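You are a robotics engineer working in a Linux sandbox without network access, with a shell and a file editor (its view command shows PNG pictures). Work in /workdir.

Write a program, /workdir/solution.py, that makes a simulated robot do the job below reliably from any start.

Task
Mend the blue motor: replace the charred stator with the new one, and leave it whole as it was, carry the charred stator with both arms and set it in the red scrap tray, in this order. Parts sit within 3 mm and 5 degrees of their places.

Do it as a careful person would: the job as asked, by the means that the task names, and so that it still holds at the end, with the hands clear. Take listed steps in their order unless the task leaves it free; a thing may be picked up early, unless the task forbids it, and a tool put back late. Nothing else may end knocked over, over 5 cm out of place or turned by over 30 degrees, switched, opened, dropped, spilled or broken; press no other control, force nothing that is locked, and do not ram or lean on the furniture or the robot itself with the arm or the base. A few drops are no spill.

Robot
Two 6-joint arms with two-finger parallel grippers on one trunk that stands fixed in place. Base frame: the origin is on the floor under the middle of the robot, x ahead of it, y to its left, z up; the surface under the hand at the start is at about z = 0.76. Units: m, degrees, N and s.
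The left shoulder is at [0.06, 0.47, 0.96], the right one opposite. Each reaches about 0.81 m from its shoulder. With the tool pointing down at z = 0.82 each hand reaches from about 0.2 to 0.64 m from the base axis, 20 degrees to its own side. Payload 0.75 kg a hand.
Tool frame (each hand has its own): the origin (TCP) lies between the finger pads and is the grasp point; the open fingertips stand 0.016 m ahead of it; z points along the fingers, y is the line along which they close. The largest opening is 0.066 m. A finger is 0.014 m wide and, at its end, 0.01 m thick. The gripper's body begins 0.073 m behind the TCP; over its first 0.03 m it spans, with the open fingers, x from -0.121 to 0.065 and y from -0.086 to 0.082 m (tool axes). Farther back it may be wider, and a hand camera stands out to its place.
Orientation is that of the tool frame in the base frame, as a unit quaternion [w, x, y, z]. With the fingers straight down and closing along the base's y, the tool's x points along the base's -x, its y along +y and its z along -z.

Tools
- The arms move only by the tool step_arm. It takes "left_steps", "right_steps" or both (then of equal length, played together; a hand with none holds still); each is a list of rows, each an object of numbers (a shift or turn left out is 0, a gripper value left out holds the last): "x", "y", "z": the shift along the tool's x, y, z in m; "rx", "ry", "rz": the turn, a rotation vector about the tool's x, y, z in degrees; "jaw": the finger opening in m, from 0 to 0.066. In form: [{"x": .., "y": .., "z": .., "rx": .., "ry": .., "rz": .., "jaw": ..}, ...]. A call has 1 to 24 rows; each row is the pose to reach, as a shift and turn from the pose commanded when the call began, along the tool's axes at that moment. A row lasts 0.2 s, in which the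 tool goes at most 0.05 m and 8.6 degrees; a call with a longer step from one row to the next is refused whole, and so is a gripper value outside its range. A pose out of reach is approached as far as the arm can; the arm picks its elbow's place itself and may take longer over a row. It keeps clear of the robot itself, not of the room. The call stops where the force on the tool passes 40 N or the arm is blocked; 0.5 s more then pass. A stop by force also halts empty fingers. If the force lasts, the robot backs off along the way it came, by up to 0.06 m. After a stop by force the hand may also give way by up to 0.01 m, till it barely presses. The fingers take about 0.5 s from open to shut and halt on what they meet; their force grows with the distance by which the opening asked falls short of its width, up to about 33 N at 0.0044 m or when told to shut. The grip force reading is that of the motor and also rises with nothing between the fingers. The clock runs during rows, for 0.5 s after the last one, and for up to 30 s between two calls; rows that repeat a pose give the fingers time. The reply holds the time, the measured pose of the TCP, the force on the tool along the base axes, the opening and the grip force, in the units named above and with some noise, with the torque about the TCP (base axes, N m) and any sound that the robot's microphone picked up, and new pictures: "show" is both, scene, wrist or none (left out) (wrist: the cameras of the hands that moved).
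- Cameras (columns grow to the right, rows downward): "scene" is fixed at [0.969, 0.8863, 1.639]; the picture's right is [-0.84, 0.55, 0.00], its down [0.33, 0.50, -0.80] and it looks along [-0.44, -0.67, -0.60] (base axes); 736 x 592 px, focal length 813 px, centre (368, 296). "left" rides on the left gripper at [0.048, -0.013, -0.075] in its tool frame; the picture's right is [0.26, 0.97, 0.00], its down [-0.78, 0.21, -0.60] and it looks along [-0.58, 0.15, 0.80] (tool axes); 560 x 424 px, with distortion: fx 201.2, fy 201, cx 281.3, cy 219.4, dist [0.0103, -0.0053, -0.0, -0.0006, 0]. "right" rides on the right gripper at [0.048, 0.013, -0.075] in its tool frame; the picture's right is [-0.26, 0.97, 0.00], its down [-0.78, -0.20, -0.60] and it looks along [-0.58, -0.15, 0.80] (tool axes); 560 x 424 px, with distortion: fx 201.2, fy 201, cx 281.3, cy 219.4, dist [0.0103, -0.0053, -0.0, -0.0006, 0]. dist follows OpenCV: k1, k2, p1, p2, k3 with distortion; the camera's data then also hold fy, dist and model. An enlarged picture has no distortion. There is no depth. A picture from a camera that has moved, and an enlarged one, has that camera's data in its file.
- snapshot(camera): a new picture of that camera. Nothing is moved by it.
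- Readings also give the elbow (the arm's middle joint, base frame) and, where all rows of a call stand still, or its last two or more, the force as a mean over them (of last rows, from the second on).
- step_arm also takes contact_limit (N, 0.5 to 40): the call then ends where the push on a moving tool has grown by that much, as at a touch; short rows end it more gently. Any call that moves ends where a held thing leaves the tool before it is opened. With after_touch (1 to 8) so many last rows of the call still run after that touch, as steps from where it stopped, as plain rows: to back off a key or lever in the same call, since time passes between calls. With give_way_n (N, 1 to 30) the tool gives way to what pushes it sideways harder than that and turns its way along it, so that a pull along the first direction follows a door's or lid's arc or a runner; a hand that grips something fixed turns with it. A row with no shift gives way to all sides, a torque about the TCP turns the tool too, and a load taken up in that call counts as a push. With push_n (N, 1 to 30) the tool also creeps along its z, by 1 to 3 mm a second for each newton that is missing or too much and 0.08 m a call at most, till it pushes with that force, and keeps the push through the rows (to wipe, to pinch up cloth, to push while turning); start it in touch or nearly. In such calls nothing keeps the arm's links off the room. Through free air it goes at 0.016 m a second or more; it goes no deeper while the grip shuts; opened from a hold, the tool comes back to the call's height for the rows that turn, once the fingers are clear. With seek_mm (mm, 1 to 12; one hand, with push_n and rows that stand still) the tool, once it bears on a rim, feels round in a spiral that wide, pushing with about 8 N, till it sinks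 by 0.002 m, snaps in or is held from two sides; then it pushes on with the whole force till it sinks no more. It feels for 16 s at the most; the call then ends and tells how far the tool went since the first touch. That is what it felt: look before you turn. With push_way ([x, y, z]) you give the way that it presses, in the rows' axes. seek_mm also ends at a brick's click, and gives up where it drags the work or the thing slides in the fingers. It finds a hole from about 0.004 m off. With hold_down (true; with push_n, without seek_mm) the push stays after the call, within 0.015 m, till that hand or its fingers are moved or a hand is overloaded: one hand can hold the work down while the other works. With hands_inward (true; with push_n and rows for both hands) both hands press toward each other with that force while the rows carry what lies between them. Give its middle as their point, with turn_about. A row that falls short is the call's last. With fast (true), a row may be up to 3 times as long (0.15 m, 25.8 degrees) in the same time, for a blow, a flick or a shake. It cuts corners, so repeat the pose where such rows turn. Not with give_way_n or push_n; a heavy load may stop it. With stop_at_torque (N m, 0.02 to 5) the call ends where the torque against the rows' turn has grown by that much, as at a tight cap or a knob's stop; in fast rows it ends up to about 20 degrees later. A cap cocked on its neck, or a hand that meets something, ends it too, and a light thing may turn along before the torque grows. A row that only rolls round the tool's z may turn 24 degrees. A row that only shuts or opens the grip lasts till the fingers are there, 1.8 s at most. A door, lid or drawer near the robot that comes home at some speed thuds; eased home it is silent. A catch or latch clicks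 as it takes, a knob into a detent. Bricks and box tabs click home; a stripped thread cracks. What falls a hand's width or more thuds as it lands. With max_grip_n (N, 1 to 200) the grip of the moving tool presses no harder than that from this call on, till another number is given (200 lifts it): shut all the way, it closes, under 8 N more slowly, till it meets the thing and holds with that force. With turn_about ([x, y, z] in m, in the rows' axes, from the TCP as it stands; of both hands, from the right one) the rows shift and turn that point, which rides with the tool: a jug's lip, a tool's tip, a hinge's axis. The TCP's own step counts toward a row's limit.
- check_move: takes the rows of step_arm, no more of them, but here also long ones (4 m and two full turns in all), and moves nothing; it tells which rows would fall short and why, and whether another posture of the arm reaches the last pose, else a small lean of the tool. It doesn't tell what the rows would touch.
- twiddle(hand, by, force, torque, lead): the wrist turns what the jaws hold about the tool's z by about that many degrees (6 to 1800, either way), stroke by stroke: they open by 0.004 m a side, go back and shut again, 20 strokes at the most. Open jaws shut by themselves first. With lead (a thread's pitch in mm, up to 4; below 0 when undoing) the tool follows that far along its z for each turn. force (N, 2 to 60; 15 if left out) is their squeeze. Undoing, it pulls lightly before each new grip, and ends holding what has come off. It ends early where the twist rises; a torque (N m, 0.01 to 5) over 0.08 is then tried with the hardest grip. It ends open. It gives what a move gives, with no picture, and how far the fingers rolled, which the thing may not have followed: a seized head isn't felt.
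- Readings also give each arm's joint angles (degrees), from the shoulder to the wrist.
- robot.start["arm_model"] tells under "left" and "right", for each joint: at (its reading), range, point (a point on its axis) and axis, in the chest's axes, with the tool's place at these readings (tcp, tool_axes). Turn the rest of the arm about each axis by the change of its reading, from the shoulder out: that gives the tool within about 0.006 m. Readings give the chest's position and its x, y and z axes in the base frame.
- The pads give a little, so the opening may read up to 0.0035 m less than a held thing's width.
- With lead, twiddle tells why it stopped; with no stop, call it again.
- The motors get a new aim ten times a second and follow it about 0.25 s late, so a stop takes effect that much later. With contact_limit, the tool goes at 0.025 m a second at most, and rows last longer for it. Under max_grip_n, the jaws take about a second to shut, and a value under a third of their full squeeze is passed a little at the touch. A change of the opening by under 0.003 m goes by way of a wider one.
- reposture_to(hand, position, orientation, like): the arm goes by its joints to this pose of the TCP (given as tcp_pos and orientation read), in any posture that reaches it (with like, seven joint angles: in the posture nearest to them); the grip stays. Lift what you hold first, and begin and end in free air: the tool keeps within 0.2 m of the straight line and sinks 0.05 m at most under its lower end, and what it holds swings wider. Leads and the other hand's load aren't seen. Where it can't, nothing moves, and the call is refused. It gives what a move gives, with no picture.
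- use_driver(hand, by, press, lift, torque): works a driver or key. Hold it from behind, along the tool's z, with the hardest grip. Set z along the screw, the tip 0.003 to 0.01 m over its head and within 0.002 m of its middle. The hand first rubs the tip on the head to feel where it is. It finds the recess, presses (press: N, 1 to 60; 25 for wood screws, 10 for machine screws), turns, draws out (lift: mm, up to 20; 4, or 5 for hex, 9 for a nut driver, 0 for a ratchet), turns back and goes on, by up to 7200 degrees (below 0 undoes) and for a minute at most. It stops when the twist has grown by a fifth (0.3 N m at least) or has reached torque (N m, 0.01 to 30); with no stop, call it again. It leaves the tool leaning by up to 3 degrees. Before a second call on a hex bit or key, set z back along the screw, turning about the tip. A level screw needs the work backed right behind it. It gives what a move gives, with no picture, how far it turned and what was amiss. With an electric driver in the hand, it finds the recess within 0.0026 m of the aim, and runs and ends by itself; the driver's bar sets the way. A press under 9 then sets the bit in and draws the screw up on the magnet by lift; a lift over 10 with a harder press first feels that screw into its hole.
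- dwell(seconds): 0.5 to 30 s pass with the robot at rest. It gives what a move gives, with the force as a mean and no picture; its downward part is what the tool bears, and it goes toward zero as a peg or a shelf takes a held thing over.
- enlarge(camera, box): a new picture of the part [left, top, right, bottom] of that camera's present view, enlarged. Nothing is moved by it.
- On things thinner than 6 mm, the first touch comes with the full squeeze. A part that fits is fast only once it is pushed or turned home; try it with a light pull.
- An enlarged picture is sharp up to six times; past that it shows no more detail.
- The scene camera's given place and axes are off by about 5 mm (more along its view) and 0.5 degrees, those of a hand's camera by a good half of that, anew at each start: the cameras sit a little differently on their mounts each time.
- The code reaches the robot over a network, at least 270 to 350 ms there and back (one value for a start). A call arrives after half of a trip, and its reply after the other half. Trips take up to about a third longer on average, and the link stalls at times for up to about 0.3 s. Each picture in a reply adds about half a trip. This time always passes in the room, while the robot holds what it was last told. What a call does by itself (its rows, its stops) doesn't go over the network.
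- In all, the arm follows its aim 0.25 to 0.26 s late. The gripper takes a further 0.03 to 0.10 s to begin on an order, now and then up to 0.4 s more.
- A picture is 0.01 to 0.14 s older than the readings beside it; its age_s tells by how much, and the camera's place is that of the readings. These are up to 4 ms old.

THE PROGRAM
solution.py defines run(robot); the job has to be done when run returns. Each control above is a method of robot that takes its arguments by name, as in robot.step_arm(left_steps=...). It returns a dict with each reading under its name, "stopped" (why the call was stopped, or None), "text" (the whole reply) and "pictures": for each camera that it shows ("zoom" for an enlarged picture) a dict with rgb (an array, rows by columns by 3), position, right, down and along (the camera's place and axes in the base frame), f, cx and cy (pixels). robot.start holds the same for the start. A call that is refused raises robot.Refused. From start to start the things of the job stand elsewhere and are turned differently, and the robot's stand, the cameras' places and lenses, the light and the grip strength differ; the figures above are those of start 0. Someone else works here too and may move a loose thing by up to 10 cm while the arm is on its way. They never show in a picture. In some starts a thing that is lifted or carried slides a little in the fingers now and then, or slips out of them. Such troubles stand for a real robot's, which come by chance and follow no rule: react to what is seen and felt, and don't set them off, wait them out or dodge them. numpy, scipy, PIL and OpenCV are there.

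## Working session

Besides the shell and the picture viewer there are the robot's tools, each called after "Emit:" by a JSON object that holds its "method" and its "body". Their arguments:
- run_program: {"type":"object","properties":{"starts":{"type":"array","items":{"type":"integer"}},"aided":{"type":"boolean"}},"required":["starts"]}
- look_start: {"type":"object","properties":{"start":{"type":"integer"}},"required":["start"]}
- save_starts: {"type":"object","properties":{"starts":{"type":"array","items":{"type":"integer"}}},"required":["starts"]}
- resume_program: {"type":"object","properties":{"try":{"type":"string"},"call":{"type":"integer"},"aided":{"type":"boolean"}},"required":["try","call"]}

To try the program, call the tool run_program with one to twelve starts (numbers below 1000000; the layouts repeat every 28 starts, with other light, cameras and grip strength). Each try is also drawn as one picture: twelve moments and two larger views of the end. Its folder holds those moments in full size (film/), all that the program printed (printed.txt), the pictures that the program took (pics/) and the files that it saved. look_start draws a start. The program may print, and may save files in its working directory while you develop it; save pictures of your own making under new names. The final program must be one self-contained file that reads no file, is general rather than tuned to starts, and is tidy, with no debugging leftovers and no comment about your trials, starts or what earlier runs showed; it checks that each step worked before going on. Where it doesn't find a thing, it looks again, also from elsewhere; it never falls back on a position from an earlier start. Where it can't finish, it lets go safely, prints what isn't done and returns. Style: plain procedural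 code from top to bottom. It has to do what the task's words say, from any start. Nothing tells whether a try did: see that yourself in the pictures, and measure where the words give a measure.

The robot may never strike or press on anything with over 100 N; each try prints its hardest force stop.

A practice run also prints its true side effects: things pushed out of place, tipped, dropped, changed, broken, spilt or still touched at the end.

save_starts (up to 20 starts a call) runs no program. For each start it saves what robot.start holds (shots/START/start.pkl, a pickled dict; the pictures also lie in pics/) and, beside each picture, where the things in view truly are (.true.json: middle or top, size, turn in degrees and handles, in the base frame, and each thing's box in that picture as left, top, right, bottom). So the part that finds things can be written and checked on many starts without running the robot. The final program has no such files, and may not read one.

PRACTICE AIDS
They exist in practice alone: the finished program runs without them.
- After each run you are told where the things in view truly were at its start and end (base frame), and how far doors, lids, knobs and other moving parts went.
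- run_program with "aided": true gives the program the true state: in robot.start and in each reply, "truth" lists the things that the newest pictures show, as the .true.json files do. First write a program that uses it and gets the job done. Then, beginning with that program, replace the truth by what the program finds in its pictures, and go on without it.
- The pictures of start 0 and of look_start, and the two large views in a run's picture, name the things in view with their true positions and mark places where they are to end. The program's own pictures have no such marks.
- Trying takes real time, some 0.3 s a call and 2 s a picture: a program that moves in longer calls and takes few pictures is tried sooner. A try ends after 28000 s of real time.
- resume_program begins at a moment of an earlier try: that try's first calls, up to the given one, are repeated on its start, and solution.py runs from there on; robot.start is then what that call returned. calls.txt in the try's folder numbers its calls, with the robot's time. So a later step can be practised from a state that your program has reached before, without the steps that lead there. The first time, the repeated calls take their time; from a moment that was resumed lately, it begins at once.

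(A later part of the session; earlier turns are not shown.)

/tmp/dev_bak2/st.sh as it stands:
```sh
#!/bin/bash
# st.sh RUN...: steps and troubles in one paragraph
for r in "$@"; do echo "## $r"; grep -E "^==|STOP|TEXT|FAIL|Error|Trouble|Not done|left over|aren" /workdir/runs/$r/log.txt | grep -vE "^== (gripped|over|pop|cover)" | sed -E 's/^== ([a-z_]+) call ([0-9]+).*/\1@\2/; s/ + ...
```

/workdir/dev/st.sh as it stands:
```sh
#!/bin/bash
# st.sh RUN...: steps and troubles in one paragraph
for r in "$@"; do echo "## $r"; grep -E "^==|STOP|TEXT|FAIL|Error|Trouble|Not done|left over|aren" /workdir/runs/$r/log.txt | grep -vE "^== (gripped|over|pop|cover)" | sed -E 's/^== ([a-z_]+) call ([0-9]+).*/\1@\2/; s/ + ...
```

Emit:
{"method": "run_program", "body": {"starts": [27,5,44,30,31,40,43,46,48,49,52,53], "aided": true}}

```text
start 27: the program ran to its end; ended at 815 s after 481 calls; force stops 0; side effects: none; picture: runs/039_start27/film.png
truly, at the start (base frame, m): blue fan bottom cover middle [0.497, -0.254, 0.778], turned -94.0 degrees; new stator middle [0.463, -0.056, 0.853], turned -88.0 degrees; blue fan top cover middle [0.497, -0.254, 0.818], turned -94.0 degrees; charred stator middle [0.497, -0.254, 0.837], turned -94.0 degrees; scrap top [0.53, 0.188, 0.764], turned -102.0 degrees; stator rest middle [0.463, -0.056, 0.775], turned -88.0 degrees; red scrap tray middle [0.53, 0.188, 0.777], turned -102.0 degrees; tare key middle [0.704, -0.242, 0.781], slid to -0.0 (shut 0.0, open 0.002); grey fan top cover middle [0.758, -0.478, 0.833], turned 130.0 degrees; grey fan stator middle [0.758, -0.478, 0.853], turned 130.0 degrees; grey fan bottom cover middle [0.758, -0.478, 0.794], turned 130.0 degrees
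truly, at the end (base frame, m): blue fan bottom cover middle [0.497, -0.255, 0.778], turned -96.0 degrees; new stator middle [0.497, -0.255, 0.837], turned -94.0 degrees; blue fan top cover middle [0.497, -0.255, 0.818], turned -95.0 degrees; charred stator middle [0.515, 0.17, 0.836], turned -82.0 degrees; scrap top [0.531, 0.189, 0.764], turned -102.0 degrees; red scrap tray middle [0.531, 0.189, 0.777], turned -102.0 degrees; stator rest middle [0.473, -0.052, 0.775], turned -83.0 degrees
truly, parts that move: tare key slides from 0 (shut) to 2 (open) mm: -0 at the start, -0 to -0 on the way, -0 at the end

start 5: the program ran to its end; ended at 796 s after 488 calls; force stops 0; side effects: none; picture: runs/039_start5/film.png
truly, at the start (base frame, m): blue fan bottom cover middle [0.517, -0.2, 0.778], turned -95.0 degrees; new stator middle [0.549, 0.01, 0.853], turned -93.0 degrees; blue fan top cover middle [0.517, -0.2, 0.818], turned -95.0 degrees; charred stator middle [0.517, -0.2, 0.837], turned -95.0 degrees; scrap top [0.58, 0.22, 0.764], turned -95.0 degrees; stator rest middle [0.549, 0.01, 0.775], turned -93.0 degrees; red scrap tray middle [0.58, 0.22, 0.777], turned -95.0 degrees; black cone middle [0.51, -0.88, 0.778], turned -90.0 degrees; cone holder middle [0.54, -0.88, 0.768], turned 0.0 degrees; sample former set middle [0.59, -0.785, 0.823], turned -90.0 degrees; brass thumb nut middle [0.57, -0.88, 0.783], turned -90.0 degrees
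truly, at the end (base frame, m): blue fan bottom cover middle [0.516, -0.2, 0.778], turned -96.0 degrees; new stator middle [0.517, -0.2, 0.837], turned -97.0 degrees; blue fan top cover middle [0.516, -0.2, 0.818], turned -95.0 degrees; charred stator middle [0.573, 0.202, 0.836], turned -71.0 degrees; red scrap tray middle [0.585, 0.227, 0.777], turned -94.0 degrees
truly, parts that move: tare key slides from 0 (shut) to 2 (open) mm: -0 at the start, -0 to -0 on the way, -0 at the end; turn counter turns from 0 (shut) to 360 (open) degrees: 0 at the start, 0 to 0 on the way, 0 at the end; combination pliers handle turns from 0 (shut) to 32 (open) degrees: 0 at the start, 0 to 0 on the way, 0 at the end

start 44: the program ran to its end; ended at 462 s after 291 calls; force stops 0; side effects: mf bottom on the floor; mf ring on the floor; picture: runs/039_start44/film.png
truly, at the start (base frame, m): blue fan bottom cover middle [0.585, -0.268, 0.778], turned -109.0 degrees; new stator middle [0.571, -0.017, 0.853], turned -76.0 degrees; blue fan top cover middle [0.585, -0.268, 0.818], turned -109.0 degrees; charred stator middle [0.585, -0.268, 0.837], turned -109.0 degrees; scrap top [0.616, 0.275, 0.764], turned -92.0 degrees; stator rest middle [0.571, -0.017, 0.775], turned -76.0 degrees; red scrap tray middle [0.616, 0.275, 0.777], turned -92.0 degrees
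truly, at the end (base frame, m): blue fan bottom cover middle [0.259, -0.137, 0.054], turned -56.0 degrees; new stator middle [0.528, -0.117, 0.832], turned -86.0 degrees; blue fan top cover middle [0.602, -0.356, 0.782], turned -114.0 degrees; charred stator middle [0.513, 0.11, 0.832], turned -95.0 degrees; scrap top [0.614, 0.298, 0.764], turned -92.0 degrees; red scrap tray middle [0.614, 0.298, 0.777], turned -92.0 degrees
truly, parts that move: tare key slides from 0 (shut) to 2 (open) mm: -0 at the start, -0 to -0 on the way, -0 at the end; turn counter turns from 0 (shut) to 360 (open) degrees: 0 at the start, 0 to 0 on the way, 0 at the end

start 30: the program ran to its end; ended at 764 s after 454 calls; force stops 0; side effects: none; picture: runs/039_start30/film.png
truly, at the start (base frame, m): blue fan bottom cover middle [0.478, -0.226, 0.778], turned -97.0 degrees; new stator middle [0.502, 0.013, 0.853], turned -82.0 degrees; blue fan top cover middle [0.478, -0.226, 0.818], turned -97.0 degrees; charred stator middle [0.478, -0.226, 0.837], turned -97.0 degrees; scrap top [0.528, 0.29, 0.764], turned -88.0 degrees; stator rest middle [0.502, 0.013, 0.775], turned -82.0 degrees; red scrap tray middle [0.528, 0.29, 0.777], turned -88.0 degrees; wire brush middle [0.685, 0.17, 0.78], turned 87.0 degrees; tare key middle [0.704, -0.142, 0.781], slid to -0.0 (shut 0.0, open 0.002)
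truly, at the end (base frame, m): blue fan bottom cover middle [0.476, -0.225, 0.778], turned -97.0 degrees; new stator middle [0.476, -0.225, 0.837], turned -97.0 degrees; blue fan top cover middle [0.476, -0.225, 0.818], turned -96.0 degrees; charred stator middle [0.511, 0.263, 0.836], turned -70.0 degrees; scrap top [0.524, 0.286, 0.764], turned -88.0 degrees; red scrap tray middle [0.524, 0.286, 0.777], turned -88.0 degrees
truly, parts that move: tare key slides from 0 (shut) to 2 (open) mm: -0 at the start, -0 to -0 on the way, -0 at the end; turn counter turns from 0 (shut) to 360 (open) degrees: 0 at the start, 0 to 0 on the way, 0 at the end

start 31: the program ran to its end; ended at 675 s after 407 calls; force stops 0; side effects: none; picture: runs/039_start31/film.png
truly, at the start (base frame, m): blue fan bottom cover middle [0.486, -0.246, 0.778], turned -73.0 degrees; new stator middle [0.515, -0.017, 0.853], turned -97.0 degrees; blue fan top cover middle [0.486, -0.246, 0.818], turned -73.0 degrees; charred stator middle [0.486, -0.246, 0.837], turned -73.0 degrees; scrap top [0.519, 0.297, 0.764], turned -97.0 degrees; stator rest middle [0.515, -0.017, 0.775], turned -97.0 degrees; red scrap tray middle [0.519, 0.297, 0.777], turned -97.0 degrees; wire brush middle [0.685, 0.17, 0.78], turned 87.0 degrees
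truly, at the end (base frame, m): blue fan bottom cover middle [0.488, -0.251, 0.778], turned -71.0 degrees; new stator middle [0.488, -0.251, 0.837], turned -71.0 degrees; blue fan top cover middle [0.488, -0.251, 0.818], turned -72.0 degrees; charred stator middle [0.507, 0.27, 0.836], turned -54.0 degrees; scrap top [0.518, 0.293, 0.764], turned -96.0 degrees; red scrap tray middle [0.518, 0.293, 0.777], turned -96.0 degrees
truly, parts that move: tare key slides from 0 (shut) to 2 (open) mm: -0 at the start, -0 to -0 on the way, -0 at the end; turn counter turns from 0 (shut) to 360 (open) degrees: 0 at the start, 0 to 0 on the way, 0 at the end; combination pliers handle turns from 0 (shut) to 32 (open) degrees: 0 at the start, 0 to 0 on the way, 0 at the end

start 40: the program ran to its end; ended at 729 s after 427 calls; force stops 0; side effects: none; picture: runs/039_start40/film.png
truly, at the start (base frame, m): blue fan bottom cover middle [0.497, -0.227, 0.778], turned -87.0 degrees; new stator middle [0.506, 0.002, 0.853], turned -98.0 degrees; blue fan top cover middle [0.497, -0.227, 0.818], turned -87.0 degrees; charred stator middle [0.497, -0.227, 0.837], turned -87.0 degrees; scrap top [0.515, 0.277, 0.764], turned -82.0 degrees; stator rest middle [0.506, 0.002, 0.775], turned -98.0 degrees; red scrap tray middle [0.515, 0.277, 0.777], turned -82.0 degrees; grey fan top cover middle [0.758, -0.378, 0.833], turned 130.0 degrees; grey fan stator middle [0.758, -0.378, 0.853], turned 130.0 degrees; grey fan bottom cover middle [0.758, -0.378, 0.794], turned 130.0 degrees; wire brush middle [0.685, 0.17, 0.78], turned 87.0 degrees; tare key middle [0.704, -0.142, 0.781], slid to -0.0 (shut 0.0, open 0.002); sample former set middle [0.54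, -0.735, 0.823], turned -90.0 degrees; notebook middle [0.79, -0.341, 0.768], turned 50.0 degrees
truly, at the end (base frame, m): blue fan bottom cover middle [0.496, -0.227, 0.778], turned -91.0 degrees; new stator middle [0.496, -0.227, 0.837], turned -90.0 degrees; blue fan top cover middle [0.496, -0.227, 0.818], turned -90.0 degrees; charred stator middle [0.504, 0.25, 0.836], turned -58.0 degrees; scrap top [0.509, 0.272, 0.764], turned -84.0 degrees; red scrap tray middle [0.509, 0.272, 0.777], turned -84.0 degrees
truly, parts that move: tare key slides from 0 (shut) to 2 (open) mm: -0 at the start, -0 to -0 on the way, -0 at the end; turn counter turns from 0 (shut) to 360 (open) degrees: 0 at the start, 0 to 0 on the way, 0 at the end; combination pliers handle turns from 0 (shut) to 32 (open) degrees: 0 at the start, 0 to 0 on the way, 0 at the end

start 43: the program ran to its end; ended at 943 s after 571 calls; force stops 0; side effects: none; picture: runs/039_start43/film.png
truly, at the start (base frame, m): blue fan bottom cover middle [0.549, -0.24, 0.778], turned -98.0 degrees; new stator middle [0.568, -0.021, 0.853], turned -106.0 degrees; blue fan top cover middle [0.549, -0.24, 0.818], turned -98.0 degrees; charred stator middle [0.549, -0.24, 0.837], turned -98.0 degrees; scrap top [0.59, 0.228, 0.764], turned -95.0 degrees; stator rest middle [0.568, -0.021, 0.775], turned -106.0 degrees; red scrap tray middle [0.59, 0.228, 0.777], turned -95.0 degrees
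truly, at the end (base frame, m): blue fan bottom cover middle [0.553, -0.239, 0.778], turned -99.0 degrees; new stator middle [0.553, -0.239, 0.837], turned -99.0 degrees; blue fan top cover middle [0.553, -0.239, 0.818], turned -99.0 degrees; charred stator middle [0.573, 0.2, 0.836], turned -74.0 degrees; scrap top [0.586, 0.221, 0.764], turned -96.0 degrees; red scrap tray middle [0.586, 0.221, 0.777], turned -96.0 degrees
truly, parts that move: tare key slides from 0 (shut) to 2 (open) mm: -0 at the start, -0 to -0 on the way, -0 at the end; turn counter turns from 0 (shut) to 360 (open) degrees: 0 at the start, 0 to 0 on the way, 0 at the end; combination pliers handle turns from 0 (shut) to 32 (open) degrees: 0 at the start, 0 to 0 on the way, 0 at the end

start 46: the program crashed; ended at 670 s after 381 calls; force stops 0; side effects: none; picture: runs/039_start46/film.png
truly, at the start (base frame, m): blue fan bottom cover middle [0.472, -0.22, 0.778], turned -77.0 degrees; new stator middle [0.557, -0.005, 0.853], turned -78.0 degrees; blue fan top cover middle [0.472, -0.22, 0.818], turned -77.0 degrees; charred stator middle [0.472, -0.22, 0.837], turned -77.0 degrees; scrap top [0.527, 0.293, 0.764], turned -105.0 degrees; stator rest middle [0.557, -0.005, 0.775], turned -78.0 degrees; red scrap tray middle [0.527, 0.293, 0.777], turned -105.0 degrees
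truly, at the end (base frame, m): blue fan bottom cover middle [0.471, -0.218, 0.778], turned -77.0 degrees; new stator middle [0.471, -0.218, 0.837], turned -77.0 degrees; blue fan top cover middle [0.471, -0.218, 0.818], turned -76.0 degrees; charred stator middle [0.515, 0.283, 0.836], turned -52.0 degrees; scrap top [0.533, 0.303, 0.764], turned -103.0 degrees; red scrap tray middle [0.533, 0.303, 0.777], turned -103.0 degrees
truly, parts that move: tare key slides from 0 (shut) to 2 (open) mm: -0 at the start, -0 to -0 on the way, -0 at the end; turn counter turns from 0 (shut) to 360 (open) degrees: 0 at the start, 0 to 0 on the way, 0 at the end
Traceback (most recent call last):
  File "solution.py", line 1362, in run
    if not see_through(robot, step):
           ~~~~~~~~~~~^^^^^^^^^^^^^
  File "solution.py", line 1346, in see_through
    if step(robot):
       ~~~~^^^^^^^
  File "solution.py", line 1306, in rest_home
    rest, home = find(robot, "rest", BENCH), homes["rest"]
                                             ~~~~~^^^^^^^^
KeyError: 'rest'

start 48: the program ran to its end; ended at 449 s after 294 calls; force stops 0; side effects: mf bottom on the floor; mf ring on the floor; picture: runs/039_start48/film.png
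truly, at the start (base frame, m): blue fan bottom cover middle [0.562, -0.219, 0.778], turned -88.0 degrees; new stator middle [0.531, -0.028, 0.853], turned -84.0 degrees; blue fan top cover middle [0.562, -0.219, 0.818], turned -88.0 degrees; charred stator middle [0.562, -0.219, 0.837], turned -88.0 degrees; scrap top [0.57, 0.224, 0.764], turned -91.0 degrees; stator rest middle [0.531, -0.028, 0.775], turned -84.0 degrees; red scrap tray middle [0.57, 0.224, 0.777], turned -91.0 degrees; tare key middle [0.754, -0.192, 0.781], slid to -0.0 (shut 0.0, open 0.002)
truly, at the end (base frame, m): blue fan bottom cover middle [0.209, -0.192, 0.055], turned -110.0 degrees; new stator middle [0.466, -0.142, 0.832], turned -88.0 degrees; blue fan top cover middle [0.549, -0.375, 0.782], turned -79.0 degrees; charred stator middle [0.47, 0.089, 0.832], turned -70.0 degrees; scrap top [0.569, 0.278, 0.764], turned -92.0 degrees; red scrap tray middle [0.569, 0.278, 0.777], turned -92.0 degrees
truly, parts that move: tare key slides from 0 (shut) to 2 (open) mm: -0 at the start, -0 to -0 on the way, -0 at the end; turn counter turns from 0 (shut) to 360 (open) degrees: 0 at the start, 0 to 0 on the way, 0 at the end

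start 49: the program ran to its end; ended at 786 s after 502 calls; force stops 1, the hardest at 40 N; side effects: mf bottom on the floor; mf ring on the floor; picture: runs/039_start49/film.png
truly, at the start (base frame, m): blue fan bottom cover middle [0.561, -0.223, 0.778], turned -89.0 degrees; new stator middle [0.557, -0.002, 0.853], turned -98.0 degrees; blue fan top cover middle [0.561, -0.223, 0.818], turned -89.0 degrees; charred stator middle [0.561, -0.223, 0.837], turned -89.0 degrees; scrap top [0.585, 0.238, 0.764], turned -88.0 degrees; stator rest middle [0.557, -0.002, 0.775], turned -98.0 degrees; red scrap tray middle [0.585, 0.238, 0.777], turned -88.0 degrees; grey fan top cover middle [0.808, -0.428, 0.833], turned 130.0 degrees; wire brush middle [0.735, 0.12, 0.78], turned 87.0 degrees
truly, at the end (base frame, m): blue fan bottom cover middle [0.296, -0.301, 0.028], turned 172.0 degrees; new stator middle [0.691, -0.006, 0.846], turned -93.0 degrees; blue fan top cover middle [0.558, -0.369, 0.782], turned -82.0 degrees; charred stator middle [0.476, 0.094, 0.832], turned -73.0 degrees; scrap top [0.585, 0.284, 0.764], turned -88.0 degrees; red scrap tray middle [0.585, 0.284, 0.777], turned -88.0 degrees
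truly, parts that move: tare key slides from 0 (shut) to 2 (open) mm: -0 at the start, -0 to -0 on the way, -0 at the end; turn counter turns from 0 (shut) to 360 (open) degrees: 0 at the start, 0 to 0 on the way, 0 at the end

start 52: the program ran to its end; ended at 531 s after 344 calls; force stops 0; side effects: none; picture: runs/039_start52/film.png
truly, at the start (base frame, m): blue fan bottom cover middle [0.503, -0.196, 0.778], turned -97.0 degrees; new stator middle [0.511, 0.019, 0.853], turned -111.0 degrees; blue fan top cover middle [0.503, -0.196, 0.818], turned -97.0 degrees; charred stator middle [0.503, -0.196, 0.837], turned -97.0 degrees; scrap top [0.51, 0.254, 0.764], turned -94.0 degrees; stator rest middle [0.511, 0.019, 0.775], turned -111.0 degrees; red scrap tray middle [0.51, 0.254, 0.777], turned -94.0 degrees; grey fan top cover middle [0.758, -0.378, 0.833], turned 130.0 degrees; grey fan stator middle [0.758, -0.378, 0.853], turned 130.0 degrees; tare key middle [0.704, -0.142, 0.781], slid to -0.0 (shut 0.0, open 0.002); wire brush middle [0.685, 0.17, 0.78], turned 87.0 degrees; grey fan bottom cover middle [0.758, -0.378, 0.794], turned 130.0 degrees
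truly, at the end (base frame, m): blue fan bottom cover middle [0.426, -0.149, 0.778], turned -98.0 degrees; new stator middle [0.426, -0.149, 0.837], turned -119.0 degrees; blue fan rotor ring middle [0.426, -0.149, 0.793], turned -98.0 degrees; blue fan top cover middle [0.505, -0.383, 0.782], turned -103.0 degrees; charred stator middle [0.432, 0.081, 0.832], turned -83.0 degrees; scrap top [0.508, 0.28, 0.764], turned -95.0 degrees; red scrap tray middle [0.508, 0.28, 0.777], turned -95.0 degrees
truly, parts that move: tare key slides from 0 (shut) to 2 (open) mm: -0 at the start, -0 to -0 on the way, -0 at the end; turn counter turns from 0 (shut) to 360 (open) degrees: 0 at the start, 0 to 0 on the way, 0 at the end

start 53: the program ran to its end; ended at 788 s after 459 calls; force stops 0; side effects: none; picture: runs/039_start53/film.png
truly, at the start (base frame, m): blue fan bottom cover middle [0.501, -0.182, 0.778], turned -81.0 degrees; new stator middle [0.529, 0.039, 0.853], turned -78.0 degrees; blue fan top cover middle [0.501, -0.182, 0.818], turned -81.0 degrees; charred stator middle [0.501, -0.182, 0.837], turned -81.0 degrees; scrap top [0.54, 0.283, 0.764], turned -98.0 degrees; stator rest middle [0.529, 0.039, 0.775], turned -78.0 degrees; red scrap tray middle [0.54, 0.283, 0.777], turned -98.0 degrees; wire brush middle [0.685, 0.17, 0.78], turned 87.0 degrees
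truly, at the end (base frame, m): blue fan bottom cover middle [0.505, -0.191, 0.778], turned -82.0 degrees; new stator middle [0.505, -0.191, 0.837], turned -82.0 degrees; blue fan top cover middle [0.505, -0.191, 0.818], turned -82.0 degrees; charred stator middle [0.524, 0.259, 0.836], turned -47.0 degrees; scrap top [0.54, 0.283, 0.764], turned -98.0 degrees; red scrap tray middle [0.54, 0.283, 0.777], turned -98.0 degrees
truly, parts that move: tare key slides from 0 (shut) to 2 (open) mm: -0 at the start, -0 to -0 on the way, -0 at the end; turn counter turns from 0 (shut) to 360 (open) degrees: 0 at the start, 0 to 0 on the way, 0 at the end; combination pliers handle turns from 0 (shut) to 32 (open) degrees: 0 at the start, 0 to 0 on the way, 0 at the end
```

```bash
cd /workdir; dev/st.sh $(ls runs | grep ^039) | sed -E 's/Not done.*/NOT DONE/' | cut -c1-1100
```

```text
## 039_start27
get_bearings@0;clear_tray@20;clear_tray@39;push_rest_back@42;push_rest_back@59;open_motor@62;Trouble: the fingers slide up the cover's hub;open_motor@102; heard: pop;open_motor@145;take_out_charred@149;take_out_charred@183;put_in_new@188;put_in_new@224;turn_new@230;close_motor@260;left over 0.079; heard: snap;left over -0.003;close_motor@320;motor_home@323;motor_home@346;make_way@349;make_way@378;fetch_tray@383;fetch_tray@398;scrap_charred@401;scrap_charred@437;tray_home@443;tray_home@459;rest_home@462;rest_home@478;end@481;
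## 039_start30
get_bearings@0;clear_tray@20;push_rest_back@22;push_rest_back@42;push_rest_back@65;push_rest_back@85;open_motor@88; heard: pop;open_motor@128;take_out_charred@132;take_out_charred@168;put_in_new@173;put_in_new@219;turn_new@225;close_motor@247; heard: snap;left over -0.000;close_motor@295;motor_home@298;motor_home@317;make_way@320;make_way@352;fetch_tray@357;fetch_tray@372;scrap_charred@375;scrap_charred@411;tray_home@417;tray_home@433;rest_home@436;rest_home@451;end@454;
## 039_start31
get_bearings@0;clear_tray@20;push_rest_back@22;push_rest_back@39;open_motor@42; heard: pop;open_motor@83;take_out_charred@87;take_out_charred@126;put_in_new@131;put_in_new@167;turn_new@173;close_motor@195; heard: snap;left over -0.000;close_motor@244;motor_home@247;motor_home@271;make_way@274;make_way@303;fetch_tray@308;fetch_tray@323;scrap_charred@326;scrap_charred@363;tray_home@369;tray_home@384;rest_home@387;rest_home@404;end@407;
## 039_start40
get_bearings@0;clear_tray@20;push_rest_back@22;push_rest_back@43;open_motor@46; heard: pop;open_motor@88;take_out_charred@92;take_out_charred@128;put_in_new@133;put_in_new@177;turn_new@183;close_motor@215; heard: snap;left over 0.000;close_motor@263;motor_home@266;motor_home@291;make_way@294;make_way@323;fetch_tray@328;fetch_tray@343;scrap_charred@346;scrap_charred@383;tray_home@389;tray_home@404;rest_home@407;rest_home@424;end@427;
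## 039_start43
get_bearings@0;clear_tray@20;clear_tray@35;push_rest_back@38;push_rest_back@54;open_motor@57;Trouble: the fingers slide up the cover's hub;open_motor@99;Trouble: the fingers slide up the cover's hub;open_motor@137;Trouble: the fingers slide up the cover's hub;open_motor@178; heard: pop;open_motor@219;take_out_charred@223;take_out_charred@262;put_in_new@267;put_in_new@305;turn_new@311;close_motor@332;Trouble: the right hand doesn't see the cover;close_motor@347; heard: snap;left over -0.002;close_motor@406;motor_home@409;motor_home@430;make_way@433;make_way@463;fetch_tray@468;fetch_tray@483;scrap_charred@486;scrap_charred@525;tray_home@531;tray_home@549;rest_home@552;rest_home@568;end@571;
## 039_start44
get_bearings@0;clear_tray@20;clear_tray@35;push_rest_back@38;push_rest_back@56;push_rest_back@78;open_motor@81; heard: pop;open_motor@123;take_out_charred@127;take_out_charred@166;put_in_new@171; heard: thud;put_in_new@210;Trouble: the housing isn't seen;put_in_new@225;Trouble: the housing isn't seen;put_in_new@236;Trouble: the housing isn't seen;put_in_new@247;Trouble: the housing isn't seen;put_in_new@258;Trouble: the housing isn't seen;put_in_new@269;Trouble: the housing isn't seen;put_in_new@280;Trouble: the housing isn't seen;NOT DONE
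## 039_start46
get_bearings@0;clear_tray@20;push_rest_back@22;open_motor@23; heard: pop; heard: thud; STOP 89.8 stopped in row 1 (right hand): the held thing left the tool; the commanded pose is now the measured one;Trouble: the cover slipped out of the fingers;open_motor@57;take_out_charred@60;take_out_charred@95;put_in_new@100;put_in_new@149;turn_new@155;close_motor@174;left over 0.059; heard: snap;left over -0.000;close_motor@238;motor_home@241;motor_home@261;make_way@264;make_way@293;fetch_tray@298;fetch_tray@313;scrap_charred@316;scrap_charred@353;tray_home@359;tray_home@377;rest_home@380;
## 039_start48
get_bearings@0;clear_tray@20;clear_tray@35;push_rest_back@38;Trouble: the fingers missed the shaft;push_rest_back@55;push_rest_back@75;open_motor@78; heard: pop;open_motor@126;take_out_charred@130;take_out_charred@169;put_in_new@174; heard: thud;put_in_new@213;Trouble: the housing isn't seen;put_in_new@228;Trouble: the housing isn't seen;put_in_new@239;Trouble: the housing isn't seen;put_in_new@250;Trouble: the housing isn't seen;put_in_new@261;Trouble: the housing isn't seen;put_in_new@272;Trouble: the housing isn't seen;put_in_new@283;Trouble: the housing isn't seen;NOT DONE
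## 039_start49
get_bearings@0;clear_tray@21;clear_tray@38;push_rest_back@41;push_rest_back@59;open_motor@62; heard: pop;open_motor@107;take_out_charred@111;take_out_charred@149;put_in_new@154;Trouble: the new stator slipped out of the fingers; STOP 285.6 stopped in row 1 (left hand): the held thing left the tool; the commanded pose is now the measured one;put_in_new@179; STOP 331.7 stopped in row 20 (right hand): the force on the tool passed its limit at 40 N (the readings are from after the stop); the commanded pose ; heard: thud;put_in_new@220; left hand out of reach, approached as far as the arm can: row 20 (row 20: joint 2 at its end (1 is at the shoulder); short by 0.005 m and 0.0 degrees; left hand out of reach, approached as far as the arm can: row 3 (row 3: the arm is stretched; short by 0.004 m and 0.0 degrees); left hand out of reach, approached as far as the arm can: row 3 (row 3: joint 2 at its end (1 is at the shoulder); short by 0.004 m and 0.0 degrees); left hand out of reach, approached as far as the arm can: row 3 (row 3: the arm is stretched; short by 0.004 m and 0.0 degrees); lef
## 039_start5
get_bearings@0;clear_tray@20;clear_tray@35;push_rest_back@38;push_rest_back@55;open_motor@58;Trouble: the fingers slide up the cover's hub;open_motor@96; heard: pop;open_motor@137;take_out_charred@141;take_out_charred@180;put_in_new@185;put_in_new@224;turn_new@230;close_motor@252;Trouble: the right hand doesn't see the cover;close_motor@267; heard: snap;left over 0.000;close_motor@320;motor_home@323;motor_home@346;make_way@349;make_way@379;fetch_tray@384;fetch_tray@399;scrap_charred@402;scrap_charred@440;tray_home@446;tray_home@463;rest_home@466;rest_home@485;end@488;
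## 039_start52
get_bearings@0;clear_tray@20;clear_tray@34;push_rest_back@37;push_rest_back@55;open_motor@58; heard: pop;open_motor@98;take_out_charred@102;take_out_charred@137;put_in_new@142;put_in_new@197;turn_new@203;Trouble: the fingers missed the shaft;turn_new@219;Trouble: the fingers missed the shaft;turn_new@240;Trouble: the fingers missed the shaft;turn_new@258;Trouble: the stator's leads or the housing's holes don't show;turn_new@271;Trouble: the fingers missed the shaft;turn_new@288;Trouble: the fingers missed the shaft;turn_new@306;Trouble: the fingers missed the shaft;turn_new@324;Trouble: the fingers missed the shaft;NOT DONE
## 039_start53
get_bearings@0;clear_tray@20;push_rest_back@22;push_rest_back@37;open_motor@40;Trouble: the fingers slide up the cover's hub;open_motor@78; heard: pop;open_motor@120;take_out_charred@124;take_out_charred@160;put_in_new@165;put_in_new@209;turn_new@215;close_motor@245; heard: snap;left over 0.000;close_motor@293;motor_home@296;motor_home@323;make_way@326;make_way@356;fetch_tray@361;fetch_tray@376;scrap_charred@379;scrap_charred@415;tray_home@421;tray_home@438;rest_home@441;rest_home@456;end@459;
```

```bash
cd /workdir; ls dev; wc -l dev/p*.py; cat dev/p0*.py dev/p3*.py
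```

```text
dbg.py
e0.py
e1.py
e10.py
e11.py
e12.py
e13.py
e14.py
e15.py
e16.py
e17.py
e18.py
e2.py
e3.py
e4.py
e5.py
e6.py
e7.py
e8.py
e9.py
edge.py
f1.py
f2.py
final.sh
g1.py
io_.py
lg.sh
ls.sh
m1.png
m2.png
mk.sh
mont.py
p0_head.py
p1_vision.py
p2_camera.py
p3_motion.py
p4_look.py
p5_hands.py
p6_job.py
res.py
st.sh
t1.py
t10.py
t11.py
t12.py
t13.py
t14.py
t15.py
t16.py
t2.py
t3.py
t4.py
t5.py
t6.py
t7.py
t8.py
t9.py
tab.py
vs.py
vt.py
x1.py
x2.py
x3.py
x4.py
x5.py
x6.py
x7.py
x8.py
x9.py
xlib.py
   10 dev/p0_head.py
  401 dev/p1_vision.py
   24 dev/p2_camera.py
  188 dev/p3_motion.py
  129 dev/p4_look.py
  235 dev/p5_hands.py
  384 dev/p6_job.py
 1371 total
"""Mend the blue fan motor and take the charred stator to the scrap tray with both arms."""
import re

import cv2
import numpy as np
from scipy.ndimage import gaussian_filter1d, minimum_filter1d
from scipy.spatial.transform import Rotation

UP = np.array([0.0, 0.0, 1.0])
BENCH = 0.76
# ---------------------------------------------------------------- the robot

SHOULDER = {"left": np.array([0.06, 0.47, 0.96]), "right": np.array([0.06, -0.47, 0.96])}
BOTH = ("left", "right")
OPEN = 0.066
CRUISE = 1.02   # the height at which an empty hand clears every part
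now = {}        # the robot's newest readings
aim = {}        # by hand: the pose last commanded
mount = {}      # by hand: how far its fingers lie from where its camera's data put them
slant = {}      # by hand: the rotation, in its own axes, from its orientation as read to its true one
places = {}     # by name: the pose in which a thing was last seen or left
homes = {}      # by name: the pose in which a thing stood before it was first touched
world = {}      # the bench's edge, the scene camera's data, the sounds heard, the load and the step's round


def require(condition, trouble):
    if not condition:
        raise RuntimeError(trouble)


def note(reply):
    now.update(reply)
    world["heard"] += " ".join(re.findall(r"heard:.*", reply["text"]))
    log_reply(reply)  #D
    return reply


def tool(hand):
    w, x, y, z = now[hand + "_orientation"]
    return np.array(now[hand + "_tcp_pos"]), Rotation.from_quat([x, y, z, w]).as_matrix()


def true_tool(hand):
    return tool(hand)[0], tool(hand)[1] @ slant[hand]


def opening(hand):
    return now[hand + "_opening"]


def middle(hands):
    return np.mean([tool(hand)[0] for hand in hands], 0)


def sag(hands):
    """How far the hands hang under their commands: the more they bear, the farther."""
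    return np.mean([aim[hand][0][2] - tool(hand)[0][2] for hand in hands])


def pointing(yaw, pitch):
    """Fingers pitched forward from straight down, toward the heading yaw, closing level."""
    return about_z(yaw) @ spin([0, -np.radians(pitch), 0]) @ np.diag([-1.0, 1.0, -1.0])


def outward(hand, point):
    return unit(flat(point - SHOULDER[hand]))


def facing(hand, point, pitch):
    """A hand's pose at a point, pitched in its arm's plane."""
    return point, pointing(heading(outward(hand, point)), pitch)


def arm_shape(hand, pose):
    """How far the wrist is from the shoulder, and how much it is bent down, for a hand's pose."""
    wrist = pose[0] - 0.2 * pose[1][:, 2] - SHOULDER[hand]
    span = np.linalg.norm(wrist)
    forearm = 90 + np.degrees(np.arcsin(wrist[2] / span) - np.arccos(min(span / 0.606, 1)))
    return span, forearm - angle_between(pose[1][:, 2], -UP)


def easy_pitch(hand, point, least=5):
    """The steepest pitch with which the arm reaches a point without stretching out."""
    return next((pitch for pitch in range(least, 62) if arm_shape(hand, facing(hand, point, pitch))[0] < 0.555), 62)


def bent_pitch(hand, point):
    """The flattest pitch with which the wrist is still clearly bent down at a point."""
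    return next((pitch for pitch in range(62, 0, -1) if arm_shape(hand, facing(hand, point, pitch))[1] > 10), 0)


def level_pitch(hand, point):
    """A nearly level pitch with which the wrist is clearly bent up at a point."""
    return next((pitch for pitch in range(76, 84) if arm_shape(hand, facing(hand, point, pitch))[1] < -8), 84)


def wrist_angles(hand, pose):
    """Pitch (below zero), lean out of the arm's plane, and roll of a hand's pose."""
    return Rotation.from_matrix(facing(hand, pose[0], 0)[1].T @ pose[1]).as_euler("YXZ", degrees=True)


def wrist_pose(hand, point, angles):
    return point, facing(hand, point, 0)[1] @ Rotation.from_euler("YXZ", angles, degrees=True).as_matrix()


def in_plane(hand, point, turn):
    """A well pitched hand is yawed into its arm's plane: a nearly straight wrist can't lean out of it."""
    if turn[2, 2] > -0.87:
        turn = about_z(heading(outward(hand, point)) - heading(turn[:, 2])) @ turn
    return point, turn


def command(robot, targets, speed, jaw=None, **options):
    """Sends the hands together to commanded poses, at so many m a row; tells why they stopped short."""
    ends, count = {}, 1
    for hand, target in targets.items():
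        ends[hand] = a, b = wrist_angles(hand, aim[hand]), wrist_angles(hand, target)
        turn = np.linalg.norm(b - a) + 1.2 * angle_between(outward(hand, target[0]), outward(hand, aim[hand][0]))
        count = int(np.ceil(max(count, np.linalg.norm(target[0] - aim[hand][0]) / speed, turn / 7.5)))
    steps, paths = {}, {}
    for hand, (a, b) in ends.items():
        start, way = aim[hand][0], targets[hand][0] - aim[hand][0]
        paths[hand] = [wrist_pose(hand, start + part * way, a + part * (b - a))
                       for part in np.arange(min(count, 24) + 1) / count]
        steps[hand + "_steps"] = rows = []
        for pose in paths[hand][1:]:
            by, turn = compose(inverse(aim[hand]), pose)
            rows.append(dict(zip(("x", "y", "z", "rx", "ry", "rz"),
                                 np.r_[by, Rotation.from_matrix(turn).as_rotvec(degrees=True)].tolist())))
        if jaw is not None:
            rows[0]["jaw"] = jaw
    reply = note(robot.step_arm(**steps, **options))
    short = re.search(r"(\w+) hand out of reach.*?row (\d+)", reply["text"])
    for hand, path in paths.items():
        aim[hand] = tool(hand) if reply["stopped"] else path[int(short[2]) - (short[1] == hand) if short else -1]
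    if reply["stopped"] or short or count <= 24:
        return reply["stopped"] or (short and short[0])
    return command(robot, targets, speed, **options)


def move(robot, goals, speed=0.025, **options):
    """Takes the hands to true poses, allowing for how they trail their commands."""
    targets = {}
    for hand, (point, turn) in goals.items():
        here, present = true_tool(hand)
        targets[hand] = in_plane(hand, aim[hand][0] + point - here, turn @ present.T @ aim[hand][1])
    return command(robot, targets, speed, **options)


def settle(robot, goals, tolerance=0.002, speed=0.012, jaw=None):
    """Takes the hands through free air to true poses, and makes up for what they fall short."""
    for _ in range(5):
        move(robot, goals, speed, jaw=jaw)
        require(not now["stopped"], f"a hand met something ({now['stopped']})")
        jaw, miss = None, max(np.linalg.norm(tool(hand)[0] - goals[hand][0]) for hand in goals)
        if miss < tolerance:
            return
    require(miss < tolerance + 0.007, "a hand doesn't get to its place")


def shift(robot, hands, by, speed=0.004):
    """Shifts the hands' commands by a vector."""
    return command(robot, {hand: in_plane(hand, aim[hand][0] + by, aim[hand][1]) for hand in hands}, speed)


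def jaws(robot, hands, width):
    command(robot, {hand: aim[hand] for hand in hands}, 1, width)


def relax(robot, hands):
    """Takes the strain out of the arms, so that the hands neither push nor pull."""
    command(robot, {hand: in_plane(hand, tool(hand)[0] + UP * 0.005, tool(hand)[1]) for hand in hands}, 0.01)


def travel(robot, hand, pose):
    """Takes an empty hand up, and then across to a place over a pose."""
    point, turn = true_tool(hand)
    if point[2] < CRUISE - 0.04:
        point = flat(point) + UP * CRUISE
        pitch = angle_between(turn[:, 2], -UP)
        if pitch < easy_pitch(hand, point):
            turn = spin(turn[:, 1] * np.radians(pitch - easy_pitch(hand, point))) @ turn
        move(robot, {hand: (point, turn)}, 0.02)
        require(tool(hand)[0][2] > CRUISE - 0.06, "a hand doesn't come up")
    point, turn = in_plane(hand, flat(pose[0]) + UP * max(pose[0][2], CRUISE), pose[1] @ slant[hand].T)
    like = list(now[hand + "_joint angles"][:4]) + [0, float(arm_shape(hand, (point, turn))[1]), 0]
    note(robot.reposture_to(hand=hand, position=point.tolist(), like=like,
                            orientation=np.roll(Rotation.from_matrix(turn).as_quat(), 1).tolist()))
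    aim[hand] = tool(hand) if now["stopped"] else (point, turn)
    require(not now["stopped"], f"a hand met something ({now['stopped']})")


def stand_by(robot):
    """Takes both hands to their own sides, clear of the things and of the scene camera's view."""
    for hand in sorted(BOTH, key=lambda hand: -tool(hand)[0][2]):
        pose = facing(hand, SHOULDER[hand] * [1, 0.75, 1] + [0.28, 0, 0.09], 10)
        if np.linalg.norm(tool(hand)[0] - pose[0]) > 0.04:
            travel(robot, hand, pose)
```

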